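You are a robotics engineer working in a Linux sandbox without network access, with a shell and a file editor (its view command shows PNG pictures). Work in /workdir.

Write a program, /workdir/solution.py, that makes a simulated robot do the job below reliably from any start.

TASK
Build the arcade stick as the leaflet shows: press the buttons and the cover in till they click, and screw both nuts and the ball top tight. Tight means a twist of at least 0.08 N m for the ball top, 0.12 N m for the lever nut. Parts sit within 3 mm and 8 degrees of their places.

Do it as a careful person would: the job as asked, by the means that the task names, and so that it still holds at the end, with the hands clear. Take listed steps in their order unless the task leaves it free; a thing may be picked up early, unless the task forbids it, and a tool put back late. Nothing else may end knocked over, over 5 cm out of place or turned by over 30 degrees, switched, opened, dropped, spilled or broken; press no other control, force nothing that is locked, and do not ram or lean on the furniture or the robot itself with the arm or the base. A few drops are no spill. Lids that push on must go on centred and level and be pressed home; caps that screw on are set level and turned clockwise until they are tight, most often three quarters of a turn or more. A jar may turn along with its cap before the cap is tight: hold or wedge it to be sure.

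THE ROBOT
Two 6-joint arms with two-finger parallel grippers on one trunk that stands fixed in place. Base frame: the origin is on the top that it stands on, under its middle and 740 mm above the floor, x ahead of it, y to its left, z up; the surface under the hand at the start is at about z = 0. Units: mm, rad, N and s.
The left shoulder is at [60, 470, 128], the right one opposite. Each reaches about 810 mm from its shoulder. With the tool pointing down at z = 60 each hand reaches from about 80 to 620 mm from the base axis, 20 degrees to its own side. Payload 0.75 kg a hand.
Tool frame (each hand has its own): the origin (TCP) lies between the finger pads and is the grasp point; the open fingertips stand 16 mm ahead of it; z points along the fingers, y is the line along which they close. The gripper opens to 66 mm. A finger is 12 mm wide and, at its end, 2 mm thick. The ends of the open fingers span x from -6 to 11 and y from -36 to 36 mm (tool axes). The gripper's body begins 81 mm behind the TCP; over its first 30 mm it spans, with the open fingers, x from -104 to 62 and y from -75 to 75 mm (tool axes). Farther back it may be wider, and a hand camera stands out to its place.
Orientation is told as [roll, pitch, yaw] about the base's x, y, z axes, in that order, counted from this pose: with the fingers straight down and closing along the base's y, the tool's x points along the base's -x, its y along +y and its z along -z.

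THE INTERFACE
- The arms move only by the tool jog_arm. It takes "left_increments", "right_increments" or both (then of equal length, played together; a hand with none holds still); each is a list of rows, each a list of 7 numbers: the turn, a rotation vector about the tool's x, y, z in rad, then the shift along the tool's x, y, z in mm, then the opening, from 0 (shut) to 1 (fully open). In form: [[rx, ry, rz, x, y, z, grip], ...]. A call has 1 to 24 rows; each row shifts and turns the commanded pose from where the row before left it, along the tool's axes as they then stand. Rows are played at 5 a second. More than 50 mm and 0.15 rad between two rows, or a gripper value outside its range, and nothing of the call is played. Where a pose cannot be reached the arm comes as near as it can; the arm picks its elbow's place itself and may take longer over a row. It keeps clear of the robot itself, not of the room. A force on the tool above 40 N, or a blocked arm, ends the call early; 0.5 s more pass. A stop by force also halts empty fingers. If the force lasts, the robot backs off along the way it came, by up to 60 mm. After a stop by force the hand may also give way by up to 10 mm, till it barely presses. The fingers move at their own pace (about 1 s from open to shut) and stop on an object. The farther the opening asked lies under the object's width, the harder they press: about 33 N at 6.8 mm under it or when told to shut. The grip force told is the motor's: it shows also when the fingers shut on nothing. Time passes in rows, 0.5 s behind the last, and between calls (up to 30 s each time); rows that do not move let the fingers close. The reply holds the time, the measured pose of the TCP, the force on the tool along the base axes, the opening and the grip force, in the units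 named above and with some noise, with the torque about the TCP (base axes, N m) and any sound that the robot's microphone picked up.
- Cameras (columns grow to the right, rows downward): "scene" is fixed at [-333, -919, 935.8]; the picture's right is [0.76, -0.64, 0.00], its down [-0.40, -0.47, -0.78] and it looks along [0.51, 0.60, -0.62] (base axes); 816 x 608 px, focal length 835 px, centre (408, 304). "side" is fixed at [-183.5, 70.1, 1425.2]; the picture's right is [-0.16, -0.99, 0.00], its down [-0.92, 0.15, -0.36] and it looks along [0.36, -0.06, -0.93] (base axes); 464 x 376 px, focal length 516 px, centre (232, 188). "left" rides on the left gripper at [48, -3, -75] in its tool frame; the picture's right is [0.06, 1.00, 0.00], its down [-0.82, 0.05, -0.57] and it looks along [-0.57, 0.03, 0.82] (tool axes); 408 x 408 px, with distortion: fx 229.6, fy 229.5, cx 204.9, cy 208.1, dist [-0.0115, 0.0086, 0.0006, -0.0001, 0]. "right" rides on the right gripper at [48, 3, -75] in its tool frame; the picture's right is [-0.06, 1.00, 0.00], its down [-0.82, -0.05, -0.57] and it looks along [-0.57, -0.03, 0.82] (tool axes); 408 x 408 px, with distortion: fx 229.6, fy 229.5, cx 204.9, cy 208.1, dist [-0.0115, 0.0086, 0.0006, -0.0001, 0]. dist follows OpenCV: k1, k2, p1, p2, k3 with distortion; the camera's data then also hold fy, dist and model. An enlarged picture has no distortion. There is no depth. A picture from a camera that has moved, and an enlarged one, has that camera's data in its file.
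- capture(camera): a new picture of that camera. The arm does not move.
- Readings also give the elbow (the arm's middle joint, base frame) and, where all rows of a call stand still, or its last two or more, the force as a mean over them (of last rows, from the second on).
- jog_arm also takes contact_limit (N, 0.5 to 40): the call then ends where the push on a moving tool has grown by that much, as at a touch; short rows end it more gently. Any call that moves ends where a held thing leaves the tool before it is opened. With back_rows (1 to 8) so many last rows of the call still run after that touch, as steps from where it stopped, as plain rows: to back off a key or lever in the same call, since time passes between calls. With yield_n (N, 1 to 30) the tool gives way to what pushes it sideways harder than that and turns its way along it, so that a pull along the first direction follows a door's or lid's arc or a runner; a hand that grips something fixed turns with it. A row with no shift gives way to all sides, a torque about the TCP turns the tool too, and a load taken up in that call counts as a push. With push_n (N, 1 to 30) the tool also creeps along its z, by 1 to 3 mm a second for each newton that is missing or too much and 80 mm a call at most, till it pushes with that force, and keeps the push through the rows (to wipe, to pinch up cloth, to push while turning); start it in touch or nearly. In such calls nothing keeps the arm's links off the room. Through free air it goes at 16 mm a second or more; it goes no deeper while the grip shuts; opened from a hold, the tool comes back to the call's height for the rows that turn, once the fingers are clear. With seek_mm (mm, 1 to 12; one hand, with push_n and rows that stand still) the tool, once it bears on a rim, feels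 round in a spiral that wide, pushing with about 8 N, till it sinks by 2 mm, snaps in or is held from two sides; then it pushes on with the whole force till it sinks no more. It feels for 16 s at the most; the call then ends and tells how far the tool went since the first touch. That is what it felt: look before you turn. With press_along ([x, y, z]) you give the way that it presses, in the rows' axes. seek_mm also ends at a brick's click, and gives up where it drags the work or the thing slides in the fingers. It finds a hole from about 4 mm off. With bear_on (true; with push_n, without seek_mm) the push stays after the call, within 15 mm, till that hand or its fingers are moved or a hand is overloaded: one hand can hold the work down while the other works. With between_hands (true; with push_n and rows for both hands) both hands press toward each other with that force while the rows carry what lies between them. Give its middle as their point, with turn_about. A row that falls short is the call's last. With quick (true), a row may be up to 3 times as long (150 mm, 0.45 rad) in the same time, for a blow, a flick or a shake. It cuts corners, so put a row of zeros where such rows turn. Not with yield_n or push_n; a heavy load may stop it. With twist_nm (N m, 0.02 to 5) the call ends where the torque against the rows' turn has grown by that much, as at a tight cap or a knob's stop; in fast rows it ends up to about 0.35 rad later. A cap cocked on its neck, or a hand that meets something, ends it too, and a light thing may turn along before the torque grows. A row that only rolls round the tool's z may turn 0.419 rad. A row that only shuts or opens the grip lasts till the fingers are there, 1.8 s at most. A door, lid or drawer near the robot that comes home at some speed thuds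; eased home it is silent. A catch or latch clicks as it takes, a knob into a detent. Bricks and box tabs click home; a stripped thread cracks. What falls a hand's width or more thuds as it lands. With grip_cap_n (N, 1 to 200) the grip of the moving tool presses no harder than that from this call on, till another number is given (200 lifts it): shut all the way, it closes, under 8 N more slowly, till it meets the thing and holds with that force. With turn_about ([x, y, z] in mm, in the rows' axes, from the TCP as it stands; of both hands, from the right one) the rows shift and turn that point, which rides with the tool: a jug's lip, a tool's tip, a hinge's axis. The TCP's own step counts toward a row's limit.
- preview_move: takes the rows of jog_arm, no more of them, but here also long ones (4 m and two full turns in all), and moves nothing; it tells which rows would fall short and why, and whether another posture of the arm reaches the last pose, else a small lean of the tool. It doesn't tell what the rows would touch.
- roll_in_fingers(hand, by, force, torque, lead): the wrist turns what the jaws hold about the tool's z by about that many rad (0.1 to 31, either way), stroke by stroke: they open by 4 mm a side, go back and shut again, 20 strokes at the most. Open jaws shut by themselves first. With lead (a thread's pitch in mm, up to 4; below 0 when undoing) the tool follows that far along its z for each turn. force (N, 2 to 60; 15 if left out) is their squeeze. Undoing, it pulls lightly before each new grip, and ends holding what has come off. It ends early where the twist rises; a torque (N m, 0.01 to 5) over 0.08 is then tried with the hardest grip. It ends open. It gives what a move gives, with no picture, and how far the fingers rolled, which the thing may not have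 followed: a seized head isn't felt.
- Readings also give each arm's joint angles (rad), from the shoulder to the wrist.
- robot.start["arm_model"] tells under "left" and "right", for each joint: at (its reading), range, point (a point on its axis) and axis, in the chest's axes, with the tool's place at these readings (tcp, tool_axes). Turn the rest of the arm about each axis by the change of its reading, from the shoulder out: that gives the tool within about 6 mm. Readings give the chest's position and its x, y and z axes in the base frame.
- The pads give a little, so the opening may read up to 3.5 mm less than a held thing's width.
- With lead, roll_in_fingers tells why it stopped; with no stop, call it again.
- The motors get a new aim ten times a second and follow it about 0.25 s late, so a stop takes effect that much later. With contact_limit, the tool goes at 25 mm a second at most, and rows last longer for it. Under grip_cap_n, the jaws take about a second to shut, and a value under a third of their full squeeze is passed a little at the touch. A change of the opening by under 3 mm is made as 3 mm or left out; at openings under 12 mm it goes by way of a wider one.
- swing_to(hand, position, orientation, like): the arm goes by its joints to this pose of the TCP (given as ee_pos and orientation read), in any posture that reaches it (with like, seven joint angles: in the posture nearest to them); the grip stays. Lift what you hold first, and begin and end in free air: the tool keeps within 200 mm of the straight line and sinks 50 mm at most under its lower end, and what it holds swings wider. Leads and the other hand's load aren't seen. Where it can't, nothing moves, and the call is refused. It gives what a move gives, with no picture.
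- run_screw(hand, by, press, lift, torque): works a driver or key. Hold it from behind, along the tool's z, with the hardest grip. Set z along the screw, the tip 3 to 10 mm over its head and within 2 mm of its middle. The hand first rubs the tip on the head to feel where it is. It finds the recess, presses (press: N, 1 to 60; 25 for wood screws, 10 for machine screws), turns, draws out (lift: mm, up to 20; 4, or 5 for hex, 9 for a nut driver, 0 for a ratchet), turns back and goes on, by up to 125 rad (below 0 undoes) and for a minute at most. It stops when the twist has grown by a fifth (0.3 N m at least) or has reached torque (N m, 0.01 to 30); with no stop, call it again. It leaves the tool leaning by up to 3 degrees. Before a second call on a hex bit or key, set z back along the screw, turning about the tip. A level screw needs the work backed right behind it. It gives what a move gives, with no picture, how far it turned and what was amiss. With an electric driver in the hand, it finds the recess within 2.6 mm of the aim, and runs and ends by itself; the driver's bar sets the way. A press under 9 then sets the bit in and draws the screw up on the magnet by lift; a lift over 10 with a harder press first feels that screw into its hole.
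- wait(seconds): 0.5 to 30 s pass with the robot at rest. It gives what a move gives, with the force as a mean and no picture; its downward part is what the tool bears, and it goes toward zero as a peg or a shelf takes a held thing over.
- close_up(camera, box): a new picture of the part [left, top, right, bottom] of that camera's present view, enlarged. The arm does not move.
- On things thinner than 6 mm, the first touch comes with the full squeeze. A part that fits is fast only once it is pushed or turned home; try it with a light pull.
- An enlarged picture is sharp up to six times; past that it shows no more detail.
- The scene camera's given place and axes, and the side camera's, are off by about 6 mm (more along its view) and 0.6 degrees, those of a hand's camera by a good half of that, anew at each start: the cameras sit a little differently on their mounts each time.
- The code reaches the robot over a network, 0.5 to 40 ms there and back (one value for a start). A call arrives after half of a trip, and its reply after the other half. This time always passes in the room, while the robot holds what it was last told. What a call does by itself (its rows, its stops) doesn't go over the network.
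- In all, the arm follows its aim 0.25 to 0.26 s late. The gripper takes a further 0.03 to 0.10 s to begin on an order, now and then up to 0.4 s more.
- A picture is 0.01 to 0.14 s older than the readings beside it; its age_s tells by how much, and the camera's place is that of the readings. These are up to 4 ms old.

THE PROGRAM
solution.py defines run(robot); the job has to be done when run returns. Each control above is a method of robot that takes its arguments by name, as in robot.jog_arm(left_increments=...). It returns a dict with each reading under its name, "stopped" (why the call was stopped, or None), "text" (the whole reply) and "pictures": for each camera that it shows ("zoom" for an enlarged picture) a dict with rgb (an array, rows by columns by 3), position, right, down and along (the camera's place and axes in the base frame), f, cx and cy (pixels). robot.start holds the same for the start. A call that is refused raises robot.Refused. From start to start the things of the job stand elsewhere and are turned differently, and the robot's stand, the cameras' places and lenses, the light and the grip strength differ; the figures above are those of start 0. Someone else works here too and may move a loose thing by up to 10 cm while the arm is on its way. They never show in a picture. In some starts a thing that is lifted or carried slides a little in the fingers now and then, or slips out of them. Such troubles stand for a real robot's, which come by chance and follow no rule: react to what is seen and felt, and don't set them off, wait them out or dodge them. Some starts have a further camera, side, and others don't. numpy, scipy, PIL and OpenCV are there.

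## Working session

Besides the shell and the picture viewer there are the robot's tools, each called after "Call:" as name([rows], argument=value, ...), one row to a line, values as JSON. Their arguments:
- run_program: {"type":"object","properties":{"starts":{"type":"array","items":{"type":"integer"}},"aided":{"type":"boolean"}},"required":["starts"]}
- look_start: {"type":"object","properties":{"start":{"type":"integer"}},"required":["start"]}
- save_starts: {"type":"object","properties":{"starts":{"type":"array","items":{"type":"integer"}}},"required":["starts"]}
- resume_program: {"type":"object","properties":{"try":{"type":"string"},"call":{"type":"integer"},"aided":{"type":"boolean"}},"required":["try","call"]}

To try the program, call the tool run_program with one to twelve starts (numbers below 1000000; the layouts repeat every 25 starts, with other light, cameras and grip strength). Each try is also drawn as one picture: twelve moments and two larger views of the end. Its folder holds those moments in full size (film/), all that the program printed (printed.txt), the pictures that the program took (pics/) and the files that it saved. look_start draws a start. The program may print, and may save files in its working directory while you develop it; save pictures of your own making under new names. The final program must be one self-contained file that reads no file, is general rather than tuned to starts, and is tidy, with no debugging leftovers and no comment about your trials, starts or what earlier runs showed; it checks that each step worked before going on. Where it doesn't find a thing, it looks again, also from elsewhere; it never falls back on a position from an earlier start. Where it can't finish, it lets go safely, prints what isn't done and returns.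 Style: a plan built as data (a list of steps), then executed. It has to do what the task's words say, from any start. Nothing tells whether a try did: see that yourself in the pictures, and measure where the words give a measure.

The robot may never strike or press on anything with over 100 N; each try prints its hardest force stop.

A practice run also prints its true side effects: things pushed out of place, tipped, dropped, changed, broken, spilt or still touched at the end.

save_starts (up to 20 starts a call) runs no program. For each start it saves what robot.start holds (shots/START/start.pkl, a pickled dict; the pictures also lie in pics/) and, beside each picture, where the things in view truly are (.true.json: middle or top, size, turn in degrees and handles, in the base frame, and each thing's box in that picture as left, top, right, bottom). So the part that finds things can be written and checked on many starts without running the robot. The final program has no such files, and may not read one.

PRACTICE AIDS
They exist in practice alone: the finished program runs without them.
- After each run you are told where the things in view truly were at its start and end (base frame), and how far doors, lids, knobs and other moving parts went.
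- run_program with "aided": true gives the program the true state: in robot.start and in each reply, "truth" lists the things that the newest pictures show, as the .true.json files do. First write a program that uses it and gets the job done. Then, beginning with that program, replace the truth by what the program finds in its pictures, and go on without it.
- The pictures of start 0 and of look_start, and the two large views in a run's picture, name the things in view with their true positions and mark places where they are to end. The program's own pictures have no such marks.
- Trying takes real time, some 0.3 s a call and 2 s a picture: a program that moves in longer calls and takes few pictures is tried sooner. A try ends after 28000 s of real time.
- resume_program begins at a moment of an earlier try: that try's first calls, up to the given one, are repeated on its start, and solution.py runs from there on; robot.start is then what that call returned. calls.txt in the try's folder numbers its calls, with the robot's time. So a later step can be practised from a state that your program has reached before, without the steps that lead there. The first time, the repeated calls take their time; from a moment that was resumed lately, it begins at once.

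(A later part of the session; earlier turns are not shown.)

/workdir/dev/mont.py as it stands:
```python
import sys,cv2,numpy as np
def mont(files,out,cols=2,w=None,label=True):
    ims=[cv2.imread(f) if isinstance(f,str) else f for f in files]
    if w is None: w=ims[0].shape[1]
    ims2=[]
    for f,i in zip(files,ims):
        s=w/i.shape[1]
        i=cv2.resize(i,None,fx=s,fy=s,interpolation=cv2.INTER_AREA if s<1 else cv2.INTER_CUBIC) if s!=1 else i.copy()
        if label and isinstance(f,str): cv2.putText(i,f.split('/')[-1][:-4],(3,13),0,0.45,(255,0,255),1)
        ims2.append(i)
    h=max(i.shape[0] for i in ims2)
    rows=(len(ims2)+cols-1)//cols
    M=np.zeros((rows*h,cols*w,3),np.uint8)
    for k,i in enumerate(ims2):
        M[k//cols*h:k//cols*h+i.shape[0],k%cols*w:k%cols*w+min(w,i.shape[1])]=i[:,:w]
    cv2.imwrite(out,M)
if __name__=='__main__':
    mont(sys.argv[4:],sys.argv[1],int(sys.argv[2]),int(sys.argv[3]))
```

```bash
cd /workdir; cat src/h_fit.py src/i_job.py
```

```text
# ---------------------------------------------------------------- fitting parts to the case

RELAY_COST = 14.0
AIMS = [(0, 0), (0, 0), (1.1, 0), (-1.1, 0), (0, 1.1), (0, -1.1), (2, 0), (-2, 0)]
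TWIST_MARGIN = 0.12
THREAD_PITCH = 1.0


@dataclass
class Step:
    kind: Kind
    method: str             # lay, click or screw
    seat: np.ndarray        # on the case, or on the part named as the base
    entry: float            # how far over the seat the part first meets anything
    release: float = 0.0    # how far over the seat the fingers let go
    base: Kind = None
    twist: float = 0.0      # what a screwed part is tightened to
    stroke: float = 0.0     # how far the wrist may turn there


class Fitter(Handler):
    """Brings parts to their seats, fastens them and checks them."""

    def seat_of(self, step):
        bases = [thing.pose for thing in self.room.fitted if thing.kind is step.base]
        return bases[0] @ step.seat if bases else step.seat

    def seating(self, hand, step, in_hand):
        """The best turn of a part on its seat, as a cost and the part's pose on the case."""
        form, seat = step.kind.form, self.room.case @ self.seat_of(step)
        tips = carry(seat @ inverse(in_hand), UP * TIP)[2]
        cost, placed = self.placing(hand, form, in_hand, seat, np.arange(0, 6.28, form.symmetry or 15 * DEG),
                                    (max(step.release, CASE_HEIGHT + 3 - tips), step.entry + 30), step.stroke)
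        return cost, None if placed is None else inverse(self.room.case) @ placed

    def choose(self, step):
        """The best grasp of a part for a step, and whether its hand can go on to the seat with it."""
        form, best, seatings = step.kind.form, (np.inf, None), {}
        for pitch in PITCHES:
            if best[0] < abs(pitch) * PITCH_COST + 2:
                break
            for thing in self.room.parts(step.kind):
                for grasp in (grasp for hand in self.hands for grasp in self.grasps(hand, thing, pitch)):
                    key = grasp.hand, pitch, form.symmetry and yaw_of(grasp.on_part)
                    if key not in seatings:
                        seatings[key] = self.seating(grasp.hand, step, inverse(grasp.on_part))[0]
                    cost = grasp.cost + min(seatings[key], RELAY_COST) + 20 * max(0.0, 0.2 - thing.merit)
                    best = cheapest([best, (cost, (grasp, seatings[key] < RELAY_COST))])
        if best[1] is None:
            raise Trouble(f"no {step.kind.name} is within reach")
        return best[1]

    def fetch(self, step):
        """Gives a hand that holds the part of a step so that it can seat it."""
        for _ in range(4):
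            grasp, direct = self.choose(step)
            note("grasp", grasp.hand.side, grasp.thing.place, grasp.cost, grasp.opening, tilt_of(grasp.on_part) / DEG, direct)
            self.pick(grasp)
            if direct:
                return grasp.hand
            upright = [inverse(step.kind.form.grasp(yaw, 0)) for yaw in step.kind.form.grip_yaws[:2]]
            self.put_down(grasp.hand, min(self.hands, key=lambda hand: min(self.seating(hand, step, way)[0] for way in upright)))
        raise Trouble(f"no hand gets a good hold of the {step.kind.name}")

    def find_case(self, hand, view):
        """The pose of the case as this hand's camera sees it from here."""
        room = self.room
        covers = [(inverse(room.case) @ hand.pose @ hand.held.pose, hand.held.kind.form.solids)] if hand.held else []
        into, sigma = inverse(view.pose) @ room.case, (4, 4, 2, 0.2 * DEG, 0.2 * DEG, 1 * DEG)
        fit = fit_case(view, into, sigma, WIDE_SEARCH[2:], room.fitted, covers)
        if fit.share < 0.55 or length(twist_of(inverse(into) @ fit.seen)[:3]) > 2.5:
            starts = [fit.seen] + [into @ shift(*spot) for spot in spots(12, 0)[::2]]
            fit = max((fit_case(view, start, sigma, WIDE_SEARCH, room.fitted, covers) for start in starts), key=lambda fit: fit.share)
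        change = twist_of(inverse(into) @ fit.seen)
        note("  case", change[:3], change[3:] / DEG, fit.matched, fit.tried)
        if fit.share < 0.45:
            raise CaseLost("the case is not where it was")
        room.place_case(view.pose @ fit.seen)
        return view.pose @ fit.seen

    def hover(self, hand, step):
        """Brings the held part high over its seat; gives its pose there on the case."""
        placed = self.seating(hand, step, hand.held.pose)[1]
        if placed is None:
            raise Trouble(f"the {hand.side} hand cannot seat the {step.kind.name}")
        self.travel(hand, hand.reach(raised(self.room.case @ placed, step.entry + 30) @ inverse(hand.held.pose)))
        self.feel(hand, (0.5, 0.5, 0.5))
        return placed

    def line_up(self, hand, step, placed, aim):
        """Brings the held part just over its seat; gives the pose of the tool with the part seated."""
        case = self.find_case(hand, hand.look())
        for tolerance in (0.6, 0.7, 0.8, 1.0, 1.2):
            hand.go(hand.line(raised(case @ placed, step.entry + 3.5) @ inverse(hand.held.pose) @ shift(*aim, 0), 8))
            case = self.find_case(hand, hand.look())
            tool = case @ placed @ inverse(hand.held.pose) @ shift(*aim, 0)
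            note("off", hand.miss(tool) - UP * step.entry)
            if length(hand.miss(tool)[:2]) < tolerance:
                break
        return tool

    def sink(self, hand, step, tool):
        """Lowers the part into its seat; tells whether it went in."""
        for depth in np.linspace(step.entry, step.release, int((step.entry - step.release) / 9) + 2)[1:]:
            hand.follow(hand.line(raised(tool, depth - 1), 3))
            note("down", depth, hand.miss(tool), hand.reading("force"))
            if hand.miss(tool)[2] > depth + 2.5:
                return False
        return True

    def start_thread(self, hand, step, tool):
        """Turns the part on its thread under a light push; a pull tells whether the thread has taken."""
        hand.follow(hand.line(raised(tool, step.entry - 4), 2))
        note("touch", hand.miss(tool), hand.reading("force"))
        axis, path = shift(*(tool @ hand.held.pose)[:3, 3]), [hand.joints]
        for t in eased(step.stroke / 0.13):
            turned = axis @ level(0, 0, step.entry - 4, -t * step.stroke) @ inverse(axis) @ tool
            path.append(hand.joints_for(turned, path[-1]))
        hand.follow(path[1:])
        low = hand.pose
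        note("turned", hand.miss(turned), hand.reading("force"))
        for pull in (2.0, 4.0, 7.0):
            hand.follow(hand.line(raised(low, pull), 2))
            note("pulled", hand.miss(low), hand.reading("force"))
            if hand.reading("force")[2] < -8:
                hand.follow(hand.line(low, 2))
                return True
        return False

    def insert(self, hand, step):
        """Leaves the held part on its seat, or started on its thread; gives its pose on the case."""
        for aim in AIMS:
            placed = self.hover(hand, step)
            tool = self.line_up(hand, step, placed, aim)
            if (self.start_thread if step.method == "screw" else self.sink)(hand, step, tool):
                self.let_go(hand, step.entry - step.release + 30)
                return placed
            hand.follow(hand.line(raised(pose(hand.pose[:3, :3], tool[:3, 3]), step.entry + 8), 6))
        raise Trouble(f"the {step.kind.name} does not go onto its seat")

    def inspect(self, hand, step, placed):
        """Looks at a seat; gives the pose on the case of the part that is there, or None."""
        form = step.kind.form
        hand.grip = 1.0
        tool = tool_pose(carry(self.room.case @ placed, UP * max(form.height, -placed[2, 3])) + UP * 45, yaw_of(hand.pose))
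        self.travel(hand, hand.reach(tool, hand.joints))
        case = self.find_case(hand, hand.look())
        view = hand.look(AHEAD_BOX)
        into = inverse(view.pose) @ case
        covers = [(into @ place, solids) for place, solids in self.room.on_case()]
        covers += [(into, [CASE_BODY])] * (step.kind is not BOARD)
        heights = np.arange(0, (step.entry if step.method == "screw" else 0) + 1, 2.5)
        fit = max((fit_form(view, form, into @ raised(placed, height), loose_sigma(form, 0.2 * DEG), 2.0, covers)
                   for height in heights), key=lambda fit: fit.matched)
        note("seated", twist_of(inverse(into @ placed) @ fit.seen) / [1, 1, 1, DEG, DEG, DEG], fit.matched, fit.tried,
             step.kind.has_colour(*colours_of(view, form, fit.seen)))
        doubt = (0.2, 0.2, 6) if step.method == "screw" else (2, 2, 0.3)
        return inverse(into) @ weigh(form, fit.seen, into @ placed, doubt) if fit.share > 0.5 else None

    def press(self, hand, step, placed):
        """Presses on the part with shut fingers till it snaps in."""
        top = carry(self.room.case @ placed, UP * step.kind.form.height)
        tool = pose(hand.pose[:3, :3], top) @ shift(-PAD_MIDDLE, 0, -TIP)
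        hand.set_opening(0)
        hand.settle(raised(tool, 9), 1.8)
        hand.follow(hand.line(raised(tool, -2), 3))
        for force in (9, 15, 21, 26, 31):
            if not hand.snaps:
                hand.push(force - 6, force)
                note("push", force, hand.miss(tool), hand.reading("force"), hand.snaps)
        hand.go(hand.line(raised(tool, 25), 10))
        if not hand.snaps:
            raise Trouble(f"the {step.kind.name} did not click")

    def screw(self, hand, step, placed):
        """Runs a started part down its thread and tightens it."""
        form, opening = step.kind.form, step.kind.form.grip_width + 8
        # The wrist's axis stands a little off the thread's, which keeps the part away from the edge of the pads.
        middle = np.array([np.cos(step.stroke / 2), np.sin(step.stroke / 2), 0])
        on_part = tool_pose(UP * (TIP + 3.5), 0) @ shift(*middle * -5 * max(0.0, middle[0]))
        turned = self.seating(hand, step, inverse(on_part))[1]
        if turned is None:
            raise Trouble(f"the {hand.side} hand cannot turn the {step.kind.name}")
        hand.grip = opening / FULL_OPENING
        over = step.entry + form.height
        self.travel(hand, hand.reach(raised(self.room.case @ turned @ on_part, over + 6)))
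        tool = self.find_case(hand, hand.look()) @ turned @ on_part
        left = (inverse(self.seat_of(step)) @ placed)[2, 3]
        hand.settle(raised(tool, over), 1.3)
        hand.settle(raised(tool, max(left, 0)), 1.3, 5.0, (1, 1, 0.5))
        hand.relax()
        wrist = hand.joints[5]
        while left > -5:
            goal = raised(tool, max(left, 0))
            note("left", left, hand.miss(goal), hand.reading("force"))
            if length(hand.miss(goal)[:2]) > 4:
                raise Trouble(f"the fingers have wandered off the {step.kind.name}")
            angle = hand.strokes(step.stroke, goal[:3, 3])
            note("     ", angle, hand.miss(goal), hand.reading("force"), hand.reading("wrist_torque")[2], hand.width)
            if not hand.holds(form):
                raise Trouble(f"the {step.kind.name} is not between the fingers")
            hand.wind_back(wrist, opening)
            if angle is None:
                tight = hand.tighten(step.twist + TWIST_MARGIN) and hand.holds(form)
                hand.wind_back(hand.joints[5] if tight else wrist, opening)
                if tight:
                    hand.rise(over + 10, 7.0)
                    return
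            left -= THREAD_PITCH * (angle or 1.0) / (2 * np.pi)
        raise Trouble(f"the {step.kind.name} does not get tight")


# ---------------------------------------------------------------- the job

ATTEMPTS = 6


class Defeat(Exception):
    """A step cannot be done."""


class Job(Fitter):
    """Works through a plan, and gets over mishaps on the way."""

    def search(self, kind):
        """Looks for a kind of which the map holds no part."""
        for thing in self.room.surplus():
            if not self.room.parts(kind):
                self.look_round(thing.place, kind)
        for aside in (35, -35):
            if not self.room.parts(kind):
                self.survey(aside)
        if not self.room.parts(kind):
            raise Defeat(f"no {kind.name} is to be seen")

    def recover(self, hand, trouble):
        """Gets the hand clear, and finds again what is lost."""
        held = hand.held
        if held is None or not hand.holds(held.kind.form):
            hand.held = None
            hand.set_opening(max(hand.width + 8, 30))
        place = hand.pose[:3, 3]
        if self.gap(hand, [hand.joints], hand.width, hand.held) < 15:
            hand.rise(50)
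        if held is not None and hand.held is None:
            self.look_round(place * (1, 1, 0), held.kind)
        if isinstance(trouble, CaseLost):
            self.search_for_case(hand)

    def carry_out(self, step):
        placed = None
        for hand in self.hands:
            hand.snaps = 0
        for _ in range(ATTEMPTS):
            try:
                if placed is None:
                    if self.busy.held is None:
                        self.search(step.kind)
                        self.fetch(step)
                    placed = self.insert(self.busy, step)
                found = self.inspect(self.busy, step, placed)
                if found is None:
                    placed = None
                    raise Trouble(f"the {step.kind.name} is not on its seat")
                if step.method != "lay":
                    (self.press if step.method == "click" else self.screw)(self.busy, step, found)
                self.room.fitted.append(Thing(step.kind, found if step.method == "lay" else placed))
                return
            except Trouble as trouble:
                print(f"Trying again: {trouble}")
                self.recover(self.busy, trouble)
        raise Defeat(f"the {step.kind.name} could not be fitted")

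    def withdraw(self):
        """Sets down what is still held, and takes both hands away from the work."""
        for hand in self.busy, self.other(self.busy):
            with suppress(Trouble):
                if hand.held is not None:
                    self.put_down(hand, hand)
            with suppress(Trouble):
                self.park(hand)


def note(*words):
    pass


def seat(spot, z):
    return level(*spot, z)


LEVER_SPOT, BOARD_SPOT = (LEVER_POCKET.x, LEVER_POCKET.y), (BOARD_POCKET.x, BOARD_POCKET.y)
PLAN = ([Step(BOARD, "lay", seat(BOARD_SPOT, -23.2), 23), Step(COVER, "click", seat(BOARD_SPOT, -7), 7, 3)]
        + [Step(WHITE, "click", seat(hole, -17), 17, 6) for hole in SMALL_HOLES]
        + [Step(kind, "click", seat(hole, -17), 17, 6)
           for kind, hole in zip((RED, RED, YELLOW, YELLOW, GREEN, GREEN, BLUE, BLUE), LARGE_HOLES)]
        + [Step(LEVER, "lay", seat(LEVER_SPOT, -27.2), 27.2)]
        + [Step(NUT, "screw", seat(stud, 2.2), 5, twist=0.12, stroke=4 * ROLL_STEP) for stud in STUDS]
        + [Step(kind, "lay", shift(0, 0, 29.3), 40, base=LEVER) for kind in (SLEEVE, DISC)]
        + [Step(BALL, "screw", shift(0, 0, 61.3), 8, base=LEVER, twist=0.08, stroke=10 * ROLL_STEP)])


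def run(robot):
    job = Job(robot)
    try:
        job.calibrate()
        job.survey()
        for step in PLAN:
            job.carry_out(step)
    except (Trouble, Defeat, robot.Refused) as reason:
        print(f"Stopped: {reason}")
    job.withdraw()
    left = [step.kind.name for step in PLAN[len(job.room.fitted):]]
    print(f"Not done: {', '.join(left)}" if left else "The arcade stick is built.")
```

```bash
cd /workdir; cat dev/harness.py dev/dbg.py dev/full.py dev/off.py dev/q1.py dev/build.sh dev/x7.py
```

```text
import pickle, time, os, sys, traceback
np.set_printoptions(precision=2, suppress=True, linewidth=200)
class Counter:
    def __init__(self, robot, n=0):
        self._r, self.n, self.start, self.Refused = robot, n, robot.start, getattr(robot, 'Refused', Exception)
        self.trace = open('trace.txt', 'w')
    def __getattr__(self, name):
        f = getattr(self._r, name)
        def call(**k):
            self.n += 1
            t0 = time.time(); r = f(**k); dt = time.time() - t0; gap = t0 - self.__dict__.get('last', t0); self.last = time.time()
            self.trace.write(f'[{gap:.1f}+{dt:.1f}s c={r.get("clock")}] ')
            if name not in ('capture', 'close_up'):
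                side = k.get('hand') or ('left' if 'left_increments' in k else 'right')
                t = r.get('text', '')
                extra = [l for l in t.split('\n') if l and not l.startswith(('left_', 'right_', 'clock', 'chest'))]
                self.trace.write(f"{self.n} {name} {side} rows={len(k.get(side + '_increments', []))} p={r[side + '_ee_pos']} F={r[side + '_force']} w={r[side + '_width']} g={r[side + '_finger_force']} stop={r['stopped']} {extra}\n")
            else:
                self.trace.write(f"{self.n} {name} {k}\n")
            self.trace.flush()
            return r
        return call
def _names():
    return {id(v): k for k, v in globals().items() if isinstance(v, (Kind, Form)) or (isinstance(v, type) and v.__module__ == Kind.__module__)} | {id(k.form): k.name for k in KINDS}
def dump(obj, f):
    names = _names()
    class P(pickle.Pickler):
        def persistent_id(self, o): return 'ROBOT' if isinstance(o, Counter) else names.get(id(o))
    with open(f, 'wb') as o: P(o).dump(obj)
def undump(f, robot=None):
    forms = {k.name: k.form for k in KINDS}
    class U(pickle.Unpickler):
        def persistent_load(self, k): return robot if k == 'ROBOT' else forms.get(k) or globals()[k]
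    return U(open(f, 'rb')).load()
def checkpoint(job, label=''):
    robot = job.hands[0].robot
    for h in job.hands: h.reply = {k: v for k, v in h.reply.items() if k != 'pictures'}
    dump(job, f'ck_{robot.n}.pkl'); label and print(f'[ck {robot.n}] {label}')
def restore(robot, name, n):
    robot = Counter(robot, n)
    return undump(f'/workdir/runs/{name}/ck_{n}.pkl', robot)
def overlay(view, items, name):
    s = 2
    im = cv2.resize(view.rgb[:, :, ::-1], None, fx=s, fy=s, interpolation=cv2.INTER_CUBIC)
    for rows, seen in items:
        for p in (view.pixels(carry(seen, rows[:, :3])) + .5) * s - .5:
            cv2.circle(im, (int(p[0] + .5), int(p[1] + .5)), 1, (255, 0, 255), -1)
    cv2.imwrite(name + '.jpg', im)

_fit_edges = fit_edges
DRAW = [False, 0]
def fit_edges(view, edges, prior, sigma, reaches, start=None):
    fit = _fit_edges(view, edges, prior, sigma, reaches, start)
    if DRAW[0] and sys._getframe(2).f_code.co_name != 'detect':
        key = sys._getframe(1).f_code.co_name
        view.items = {**getattr(view, 'items', {}), key: (edges(fit.seen), fit.seen)}
        if not hasattr(view, 'name'): view.name = f'o{DRAW[1].n:04d}'
        overlay(view, view.items.values(), view.name)
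    return fit
def upgrade(job, draw=True):
    job.__class__ = Job
    job.busy = getattr(job, 'busy', job.hands[0])
    for h in job.hands:
        h.snaps = getattr(h, 'snaps', 0); h.anchored = getattr(h, 'anchored', h.command is not None)
    DRAW[:] = draw, job.hands[0].robot
    return job
def note(*words):
    print(f'{getattr(DRAW[1], "n", "")}  ', *[round(float(w), 2) if isinstance(w, (float, np.floating)) else w for w in words])
def steps(job, ks):
    for k in ks:
        print(f'== step {k} {PLAN[k].kind.name}'); t = time.time()
        job.carry_out(PLAN[k])
        checkpoint(job, f'step {k} done, {time.time() - t:.0f} s real, clock {job.busy.reply["clock"]}')
_run = run
_carry = Job.carry_out
def _step(job, step):
    k = PLAN.index(step) if False else [s is step for s in PLAN].index(True)
    if k == 0:
        DRAW[:] = True, job.hands[0].robot
        n = [t.kind for t in job.room.loose]
        print('map off:', {kind.name: n.count(kind) for kind in KINDS if n.count(kind) != kind.count})
        checkpoint(job, 'surveyed')
    print(f'== step {k} {step.kind.name}'); t = time.time()
    _carry(job, step)
    checkpoint(job, f'step {k} done, {time.time() - t:.0f} s real, clock {job.busy.reply["clock"]}')
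Job.carry_out = _step
_print = print
LOG = []
def print(*a):
    LOG.append(' '.join(str(x) for x in a)); open('log.txt', 'a').write(LOG[-1] + '\n')
    if LOG[-1].startswith(('Try', 'Stop', 'Not done', 'The arc', 'map off')): _print(getattr(DRAW[1], 'n', ''), LOG[-1][:150])
def run(robot):
    _run(Counter(robot))
# offline access to checkpoints and pictures of a dev run
import sys, glob, json; sys.path.insert(0, '/workdir/dev')
exec(open('/workdir/dev/sol.py').read()); exec(open('/workdir/dev/harness.py').read())
from util import load, mont
def ck(run, n): return undump(f'/workdir/runs/{run}/ck_{n}.pkl')
def pics(run): return sorted(glob.glob(f'/workdir/runs/{run}/pics/*.png'), key=lambda f: int(f.split('/')[-1].split('_')[0]))
def pic_of(run, n):
    "the picture taken at harness call n (full runs)"
    calls = [l.split('] ', 1)[1].split()[:2] for l in open(f'/workdir/runs/{run}/trace.txt')]
    ns = [int(a) for a, b in calls if b in ('capture', 'close_up')]
    fs = [f for f in pics(run) if not f.split('/')[-1].startswith('000')]
    return load(fs[len(fs) - len(ns) + ns.index(n)][:-4])
def drawn(view, items):
    overlay(view, items, '/workdir/v/_o'); return cv2.imread('/workdir/v/_o.jpg')
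exec(open('/workdir/dev/off.py').read())
job = ck('034_start2', 636); L = job.hands[0]; t = job.room.parts(NUT)[0]
print(job.room.walls, job.room.trays[0][0][:3, 3], yaw_of(job.room.trays[0][0]) / DEG)
for yaw in NUT.form.grip_yaws:
    on = NUT.form.grasp(yaw, 0); j = L.joints_for(t.pose @ on)
    gaps = None if j is None else [round(clearance([b], *L.skin([j], 32)), 1) for b in job.room.obstacles(t)]
    print(round(yaw / DEG), round(job.grasp(L, t, on, 0).cost, 1), j, j is not None and L.allows(j), gaps and [(i, g) for i, g in enumerate(gaps) if g < 8])
#!/bin/bash
# usage: dev/build.sh [extra files appended]
cd /workdir; cat src/*.py "$@" > solution.py; cat src/*.py > dev/sol.py; python3 -m py_compile solution.py && wc -l solution.py
def run(robot):
    job = upgrade(restore(robot, '013_start0', 84))
    steps(job, range(13, 19))
```

View /workdir/start0/pics/000_scene.png

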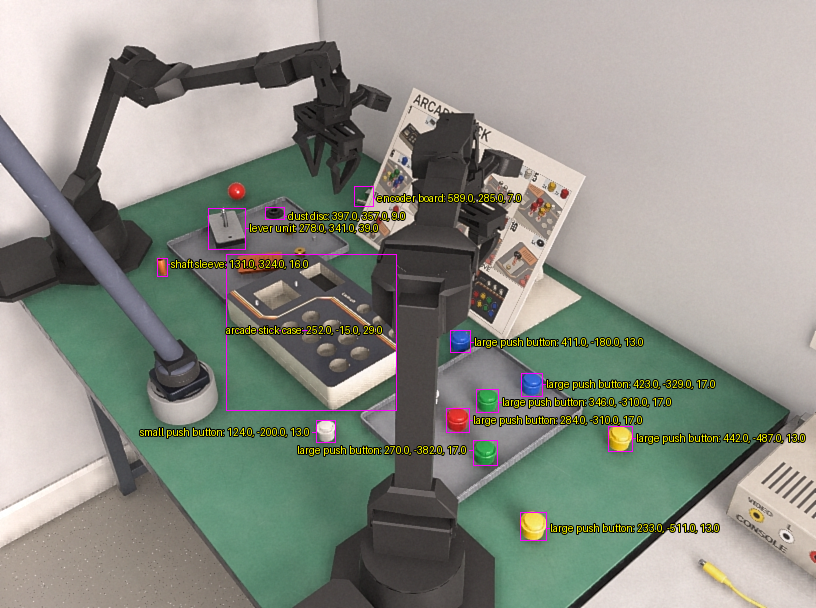

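```bash
cd /workdir; ls runs/034_start2 | grep -v '^o0' | head -50; sed -n 1,140p runs/034_start2/log.txt | cut -c1-150
```

```text
calls.txt
ck_120.pkl
ck_151.pkl
ck_183.pkl
ck_215.pkl
ck_242.pkl
ck_271.pkl
ck_299.pkl
ck_333.pkl
ck_428.pkl
ck_455.pkl
ck_487.pkl
ck_516.pkl
ck_547.pkl
ck_571.pkl
ck_636.pkl
ck_719.pkl
ck_747.pkl
ck_774.pkl
ck_83.pkl
ck_832.pkl
film
film.png
log.txt
pics
printed.txt
solution.py
trace.txt
map off: {}
[ck 83] surveyed
== step 0 encoder board
83   grasp left [529.98 339.4    0.  ] 1.7 28 0.0 True
85     raw [0.01 0.03 1.41] 278 381
85   found [531.91 339.48   0.92] [529.98 339.4    0.  ] 0.89
87     raw [-0.17 -0.18  0.31] 267 314
89   width 14.9 [ 0.07 -0.26 -1.2 ] [1.6, -1.2, 6.5]
90     tipped  [ 0.04 -0.06 -0.02] [ 0.34 -0.6   0.  ] 188 239
90     in hand [ 0.06 -0.06  0.11] [ 0.01 -0.02  0.16] 192 240 w 14.9
90   held [ 3.16 -0.04 20.4 ]
94     tipped  [ 0.01 -0.14  0.15] [ 0.26 -0.03 -0.02] 212 242
94     in hand [ 0.16 -0.02 -0.13] [ 0.01 -0.   -0.04] 209 242 w 14.9
94   held [ 3.28 -0.05 20.36]
95     case [-0.2  -0.25  0.17] [ 0.04  0.03 -0.12] 179 217
97     case [0.06 0.21 0.33] [ 0.02 -0.05  0.13] 123 162
97   off [0.08 0.71 3.77]
99     case [-0.03  0.01  0.44] [ 0.03 -0.04  0.01] 121 160
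99   off [0.19 0.72 3.2 ]
101     case [-0.12  0.06  0.25] [-0.01 -0.01 -0.01] 109 145
101   off [0.7  0.01 4.53]
102   down 15.33 [ 0.75 -1.3  19.16] [-1.0, 0.1, 15.6]
105     tipped  [-0.1   0.98  0.95] [8.22 0.51 0.05] 217 241
105     in hand [-0.98  0.1  -0.95] [8.22 0.51 0.05] 217 241 w 14.9
105   held [ 2.14  0.06 19.76]
106     case [ 0.12 -0.33  0.37] [ 0.02  0.09 -0.13] 182 226
108     case [0.09 0.27 0.07] [-0.01 -0.02  0.23] 121 172
108   off [-0.64 -0.28  4.72]
110     case [0.   0.02 0.16] [-0.01 -0.02 -0.01] 133 170
110   off [-0.09 -0.81  4.48]
112     case [0.01 0.2  0.15] [-0.01 -0.02 -0.01] 135 166
112   off [ 0.49 -0.37  4.3 ]
113   down 15.33 [ 0.16  0.01 13.27] [1.2, -1.3, 2.5]
114   down 7.67 [-0.08  0.35  5.87] [1.3, -1.7, 1.9]
115   down 0.0 [ 0.1   0.28 -0.35] [1.2, -0.8, 9.4]
119     case [-0.1  -0.39  0.33] [-0.01 -0.06 -0.02] 242 290
120   seated [-0.81 -0.1   0.23 -0.   -0.05 -0.09] 266 389 True
[ck 120] step 0 done, 85 s real, clock 188.9
== step 1 cover
120   grasp left [203.55 304.33   4.  ] 4.27 62 12.0 True
122     raw [ 0.02 -0.01  1.42] 128 272
122   found [202.72 303.74   4.95] [203.55 304.33   4.  ] 0.97
124     raw [-0.12 -0.18 -0.63] 139 272
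126   width 48.7 [0.01 0.8  0.33] [0.8, -2.1, 12.6]
127     tipped  [-0.21 -0.01 -0.45] [ 0.38  0.17 -0.08] 107 172
127     in hand [-0.29  0.03  0.44] [ 0.    0.01 -0.08] 108 172 w 48.7
127   held [ 0.38  0.02 21.7 ]
131     tipped  [-0.13  0.09  0.96] [ 0.27  0.09 -0.03] 110 169
131     in hand [ 0.07 -0.07 -0.93] [ 0.    0.01 -0.03] 108 169 w 48.7
131   held [ 0.25 -0.03 21.17]
132     case [ 0.22 -0.1   0.26] [ 0.03 -0.03 -0.13] 157 176
134     case [-0.15  0.36 -0.05] [-0.01  0.01  0.11] 115 130
134   off [-0.75  0.03  2.75]
136     case [-0.03  0.11  0.13] [-0.    0.02  0.08] 122 134
136   off [0.83 0.61 4.27]
138     case [ 0.03 -0.05  0.24] [ 0.01  0.04 -0.08] 119 135
138   off [0.2  0.53 4.23]
139   down 3.0 [ 0.14 -0.67  2.69] [0.5, 1.7, 9.7]
143     case [ 0.08 -0.38  0.14] [ 0.02  0.02 -0.12] 175 278
144   seated [ 0.9   0.07  3.78 -0.   -0.15  0.13] 194 302 True
148   push 9 [-1.45 -0.72  0.2 ] [4.0, -3.3, 17.9] 0
149   push 15 [-1.68 -0.1   0.15] [6.4, -4.2, 20.1] 0
150   push 21 [-1.58 -0.17 -0.69] [9.0, -8.6, 28.8] 1
[ck 151] step 1 done, 60 s real, clock 233.6
== step 2 white button
151   grasp right [  68.09 -218.68    0.  ] 0.6 39.7 0.0 True
154     raw [0.01 0.06 0.73] 347 569
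154   found [  65.75 -217.99    0.27] [  68.09 -218.68    0.  ] 0.76
156     raw [ 0.15  0.   -0.28] 371 565
158   width 25.9 [ 0.36 -0.44 -0.75] [0.1, -0.3, 5.1]
159     tipped  [ 0.51  0.21 -0.88] [-0.07 -0.27 -0.  ] 325 464
159     in hand [-0.24 -0.43  0.9 ] [-0.01 -0.04 -0.  ] 324 461 w 25.9
159   held [ 2.97  0.02 28.67]
163     tipped  [ 0.18  0.18 -0.42] [-0.14 -0.47 -0.  ] 310 465
163     in hand [-0.23 -0.06  0.47] [-0.02 -0.05  0.  ] 310 460 w 25.9
163   held [ 2.92 -0.02 28.78]
164     case [0.4  0.16 0.24] [0.03 0.02 0.18] 226 334
166     case [-0.18  0.09  0.29] [-0.04 -0.03  0.02] 179 247
166   off [-0.77  0.33  2.14]
168     case [0.2  0.03 0.05] [-0.03 -0.02 -0.02] 174 252
168   off [1.01 0.18 3.71]
170     case [-0.12  0.04  0.38] [-0.06 -0.05  0.01] 175 247
170   off [0.51 0.18 2.01]
171   down 11.5 [-0.22  0.29 10.29] [-1.5, -1.7, 1.9]
172   down 6.0 [-0.19  0.    4.68] [1.5, 4.4, 0.6]
176     case [ 0.38 -0.03 -0.  ] [ 0.01  0.04 -0.12] 206 362
177   seated [-0.03 -0.45  2.32  0.06 -0.04  0.  ] 358 533 True
181   push 9 [0.72 1.04 1.76] [-0.3, 0.8, 15.5] 0
182   push 15 [0.63 0.84 0.66] [2.0, 5.2, 20.1] 1
[ck 183] step 2 done, 60 s real, clock 281.1
== step 3 white button
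183   grasp right [ 280.39 -435.04    0.  ] 0.62 39.7 0.0 True
185     raw [ 0.04 -0.01  1.4 ] 350 569
185   found [ 280.44 -435.33    0.53] [ 280.39 -435.04    0.  ] 0.77
187     raw [ 0.43 -0.06 -0.01] 320 566
189   width 26.2 [ 0.28  0.6  -0.89] [0.8, 0.4, 5.2]
190     tipped  [-0.14  0.42 -0.72] [-0.28 -0.2   0.  ] 308 464
190     in hand [0.17 0.51 0.75] [-0.04 -0.05  0.  ] 311 468 w 26.2
190   held [ 4.12  0.06 28.54]
193     tipped  [ 0.09 -0.08 -0.07] [-0.19 -0.05 -0.  ] 293 469
193     in hand [-0.08 -0.03  0.07] [-0.03 -0.01  0.  ] 291 468 w 26.2
193   held [ 4.07  0.03 28.55]
194     case [-0.29 -0.02  0.12] [ 0.02 -0.    0.08] 218 346
196     case [-0.17 -0.05  0.01] [-0.05 -0.01 -0.06] 168 282
196   off [0.65 0.83 2.88]
198     case [-0.08  0.03  0.14] [-0.05  0.01 -0.01] 178 284
198   off [-0.47 -0.95  2.39]
200     case [ 0.19 -0.03  0.08] [-0.05  0.02 -0.01] 176 291
200   off [0.56 1.13 6.09]
202     case [0.26 0.26 0.14] [-0.07  0.01 -0.01] 182 285
202   off [0.07 0.32 3.56]
203   down 11.5 [ 0.05  0.69 11.66] [-0.6, -0.8, 1.1]
204   down 6.0 [-0.42  0.09  5.05] [1.5, 1.3, 2.0]
208     case [-0.13 -0.31  0.12] [0.05 0.07 0.03] 238 395
209   seated [-0.39  0.18  2.38 -0.04 -0.06  0.  ] 355 533 True
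213   push 9 [0.46 1.62 1.51] [0.9, 1.8, 15.8] 0
214   push 15 [0.07 1.22 0.71] [2.1, 2.6, 18.6] 1
[ck 215] step 3 done, 53 s real, clock 322.3
== step 4 white button
215   grasp right [ 280.16 -196.69    4.  ] 0.71 39.7 0.0 True
217     raw [-0.03 -0.02  0.82] 343 568
217   found [ 280.42 -196.99    4.31] [ 280.16 -196.69    4.  ] 0.79
219     raw [ 0.17  0.16 -0.02] 373 567
221   width 25.9 [ 0.27  0.53 -0.16] [1.2, 0.0, 8.4]
222     tipped  [-0.12 -0.01 -0.69] [ 0.04 -0.34  0.  ] 333 465
222     in hand [0.15 0.14 0.71] [ 0.03 -0.07  0.  ] 333 464 w 25.9
222   held [ 4.3  -0.02 29.25]
225     tipped  [ 0.04 -0.05  0.16] [-0.08 -0.13 -0.  ] 274 461
225     in hand [ 0.01 -0.02 -0.15] [-0.   -0.02 -0.  ] 274 461 w 25.9
225   held [ 4.27 -0.05 29.2 ]
226     case [ 0.09  0.17 -0.2 ] [-0.03  0.   -0.1 ] 166 294
228     case [-0.13  0.1   0.08] [-0.08 -0.07  0.01] 162 260
228   off [0.25 0.46 4.06]
229   down 11.5 [ 0.09  0.64 11.97] [-0.3, 0.9, 2.7]
230   down 6.0 [0.01 0.35 5.67] [-0.1, 1.5, 1.8]
234     case [ 0.13 -0.01 -0.1 ] [-0.01  0.    0.01] 214 363
235   seated [-0.65  0.2   2.34  0.05 -0.05  0.  ] 362 534 True
239   push 9 [-0.11  0.54  1.36] [0.6, 0.6, 16.3] 0
240   push 15 [-0.3   0.33  1.26] [0.8, 1.4, 20.4] 0
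241   push 21 [-0.79 -0.07  0.45] [5.3, 8.4, 27.9] 1
```

```bash
cd /workdir; awk '/== step 8/,/== step 9/' runs/034_start2/log.txt | cut -c1-130 | head -60; awk '/^\[/{sub(/^\[[^]]*\] /,"")} $1>=333 && $1<=352' runs/034_start2/trace.txt | cut -c1-250; cd runs/034_start2; python3 ../../dev/mont.py ../../v/m.jpg 3 600 o0338.jpg o0341.jpg o0345.jpg o0411.jpg
```

```text
== step 8 yellow button
333   grasp right [ 361.48 -319.55    4.  ] 0.79 45.7 0.0 True
336     raw [ 0.06 -0.08 -1.13] 270 702
336   found [ 364.88 -318.04    3.5 ] [ 361.48 -319.55    4.  ] 0.81
338     raw [ 0.06  0.04 -1.49] 252 695
340   width 31.7 [-1.08  0.55 -0.44] [0.7, -0.2, 9.8]
341     tipped  [-0.03  1.19 -3.01] [0.84 1.5  0.  ] 292 595
341     in hand [-0.93  0.57  3.  ] [-0.    0.02  0.  ] 268 591 w 31.7
341   held [ 2.54 -0.42 30.1 ]
345     tipped  [-0.76 -0.   -0.6 ] [-0.91  2.9   0.  ] 338 595
345     in hand [-0.7   0.13  1.49] [-0.01  0.02 -0.  ] 299 595 w 31.7
345   held [ 2.39 -0.25 30.5 ]
346     case [-0.   -0.   -0.15] [ 0.03 -0.04 -0.16] 383 572
348     case [-0.37 -0.11 -0.14] [ 0.11  0.02 -0.  ] 277 441
348   off [0.34 0.17 4.69]
349   down 11.5 [ 0.52  0.58 13.85] [-0.2, -0.7, 10.5]
350   down 6.0 [ 0.62  0.89 13.73] [-0.8, 0.2, 16.7]
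353     tipped  [ 1.24  0.45 -1.27] [ 0.75 -2.3   0.  ] 295 595
353     in hand [-0.6  -0.06  1.2 ] [-0.    0.02 -0.  ] 283 596 w 31.7
353   held [ 2.23 -0.27 30.81]
354     case [ 0.25  0.28 -0.06] [ 0.04  0.   -0.03] 361 575
356     case [-0.12 -0.25 -0.18] [ 0.11 -0.03  0.04] 275 447
356   off [0.17 0.21 4.35]
357   down 11.5 [-0.09  0.49 13.34] [-1.4, 0.1, 13.7]
358   down 6.0 [-0.09  1.19 13.03] [-0.5, -1.4, 16.3]
361     tipped  [ 0.76  0.36 -0.72] [ 0.81 -2.34  0.  ] 303 596
361     in hand [-0.28  0.02  0.72] [-0.01  0.01 -0.  ] 308 598 w 31.7
361   held [ 2.2  -0.22 31.02]
362     case [-0.37 -0.05 -0.23] [ 0.03 -0.08  0.01] 357 567
364     case [0.31 0.21 0.09] [0.1  0.02 0.01] 267 442
364   off [-0.97  1.06  4.  ]
366     case [ 0.11 -0.13  0.08] [ 0.09 -0.    0.02] 269 440
366   off [-0.13  0.66  3.54]
367   down 11.5 [ 0.17  1.14 12.78] [-1.1, -0.5, 12.1]
368   down 6.0 [ 0.18  1.04 12.78] [-1.1, -2.8, 16.5]
371     tipped  [ 0.34  0.24 -0.19] [ 0.84 -1.57  0.  ] 322 596
371     in hand [ 0.34  0.07 -0.18] [-0.01 -0.02  0.  ] 343 593 w 31.7
371   held [ 2.44 -0.16 31.05]
372     case [-0.11  0.1  -0.23] [ 0.03 -0.09 -0.02] 360 571
374     case [ 0.09 -0.04  0.21] [ 0.09 -0.01 -0.01] 286 451
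374   off [1.56 0.22 5.42]
376     case [0.12 0.04 0.13] [0.09 0.   0.01] 275 449
376   off [0.61 0.51 5.02]
378     case [-0.01  0.01 -0.04] [ 0.1  -0.01 -0.04] 282 447
378   off [ 0.34 -0.01  4.  ]
379   down 11.5 [ 0.59  0.96 12.96] [0.6, 0.4, 13.9]
380   down 6.0 [ 0.68  1.66 12.75] [-0.6, -1.0, 15.8]
383     tipped  [-1.04  0.52  0.75] [ 1.68  1.41 -0.  ] 317 598
383     in hand [ 0.25  0.1  -0.05] [0.   0.02 0.  ] 320 593 w 31.7
383   held [ 2.63 -0.06 31.1 ]
384     case [-0.11  0.14 -0.05] [-0.01 -0.04 -0.  ] 369 584
386     case [-0.06 -0.25  0.12] [0.1  0.04 0.03] 284 444
386   off [0.56 1.16 3.64]
388     case [0.03 0.2  0.13] [0.09 0.03 0.01] 264 438
388   off [0.39 0.2  3.35]
389   down 11.5 [-1.28  0.49 12.75] [-0.7, 0.5, 12.4]
390   down 6.0 [-0.59  1.5  12.64] [-1.2, -0.8, 16.8]
393     tipped  [-1.56  0.12  1.36] [ 0.58  2.66 -0.  ] 303 597
393     in hand [ 0.05  0.1  -0.16] [-0.    0.01  0.  ] 325 599 w 31.7
393   held [ 2.62  0.03 31.05]
333 jog_arm right rows=6 p=[269.9, -2.4, 101.9] F=[0.1, -0.5, -2.6] w=0.0 g=25.6 stop=None ["right joints allow a turn about the tool's z of: [0.524, -5.411]"]
334 jog_arm right rows=24 p=[367.9, -305.5, 101.1] F=[3.1, 2.5, 0.5] w=66.0 g=0.1 stop=None ["right joints allow a turn about the tool's z of: [2.967, -2.967]"]
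335 jog_arm right rows=2 p=[366.4, -318.8, 101.3] F=[3.2, 1.6, 0.0] w=66.0 g=0.0 stop=None ["right joints allow a turn about the tool's z of: [3.142, -2.967]"]
336 close_up {'camera': 'right', 'box': [84, 10, 324, 250]}
337 jog_arm right rows=7 p=[370.0, -317.5, 58.3] F=[1.2, -0.4, 1.1] w=46.1 g=0.1 stop=None ["right joints allow a turn about the tool's z of: [3.142, -2.967]"]
338 close_up {'camera': 'right', 'box': [84, 10, 324, 250]}
339 jog_arm right rows=7 p=[369.1, -317.1, 31.6] F=[0.7, -0.2, 0.6] w=46.1 g=0.0 stop=None ["right joints allow a turn about the tool's z of: [3.142, -2.967]"]
340 jog_arm right rows=1 p=[369.0, -316.9, 31.3] F=[0.7, -0.2, 9.8] w=31.7 g=32.7 stop=None ["right joints allow a turn about the tool's z of: [3.142, -2.967]"]
341 close_up {'camera': 'right', 'box': [84, 10, 324, 250]}
342 jog_arm right rows=7 p=[369.5, -316.1, 74.3] F=[0.0, -0.7, -3.1] w=31.7 g=32.8 stop=None ["right joints allow a turn about the tool's z of: [3.142, -2.967]"]
343 jog_arm right rows=24 p=[269.8, -41.7, 120.0] F=[-1.4, -4.5, -0.9] w=31.7 g=32.6 stop=None ["right joints allow a turn about the tool's z of: [4.887, -1.047]"]
344 jog_arm right rows=9 p=[226.1, 1.4, 111.8] F=[0.5, 1.0, 1.8] w=31.7 g=32.8 stop=None ["right joints allow a turn about the tool's z of: [5.236, -0.698]"]
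345 close_up {'camera': 'right', 'box': [84, 10, 324, 250]}
346 capture {'camera': 'right'}
347 jog_arm right rows=7 p=[226.2, 0.8, 85.3] F=[0.7, 1.3, 1.0] w=31.7 g=32.6 stop=None ["right joints allow a turn about the tool's z of: [5.236, -0.698]"]
348 capture {'camera': 'right'}
349 jog_arm right rows=7 p=[226.4, 1.6, 77.5] F=[-0.2, -0.7, 10.5] w=31.7 g=32.8 stop=None ["right joints allow a turn about the tool's z of: [5.236, -0.873]"]
350 jog_arm right rows=6 p=[226.5, 1.9, 77.4] F=[-0.8, 0.2, 16.7] w=31.7 g=32.8 stop=None ["right joints allow a turn about the tool's z of: [5.236, -0.873]"]
351 jog_arm right rows=6 p=[226.2, 1.5, 87.0] F=[0.2, -0.7, -3.1] w=31.7 g=32.7 stop=None ["right joints allow a turn about the tool's z of: [5.236, -0.873]"]
352 jog_arm right rows=6 p=[226.1, 1.1, 111.4] F=[-0.1, -1.2, -2.7] w=31.7 g=33.4 stop=None ["right joints allow a turn about the tool's z of: [5.236, -0.698]"]
```

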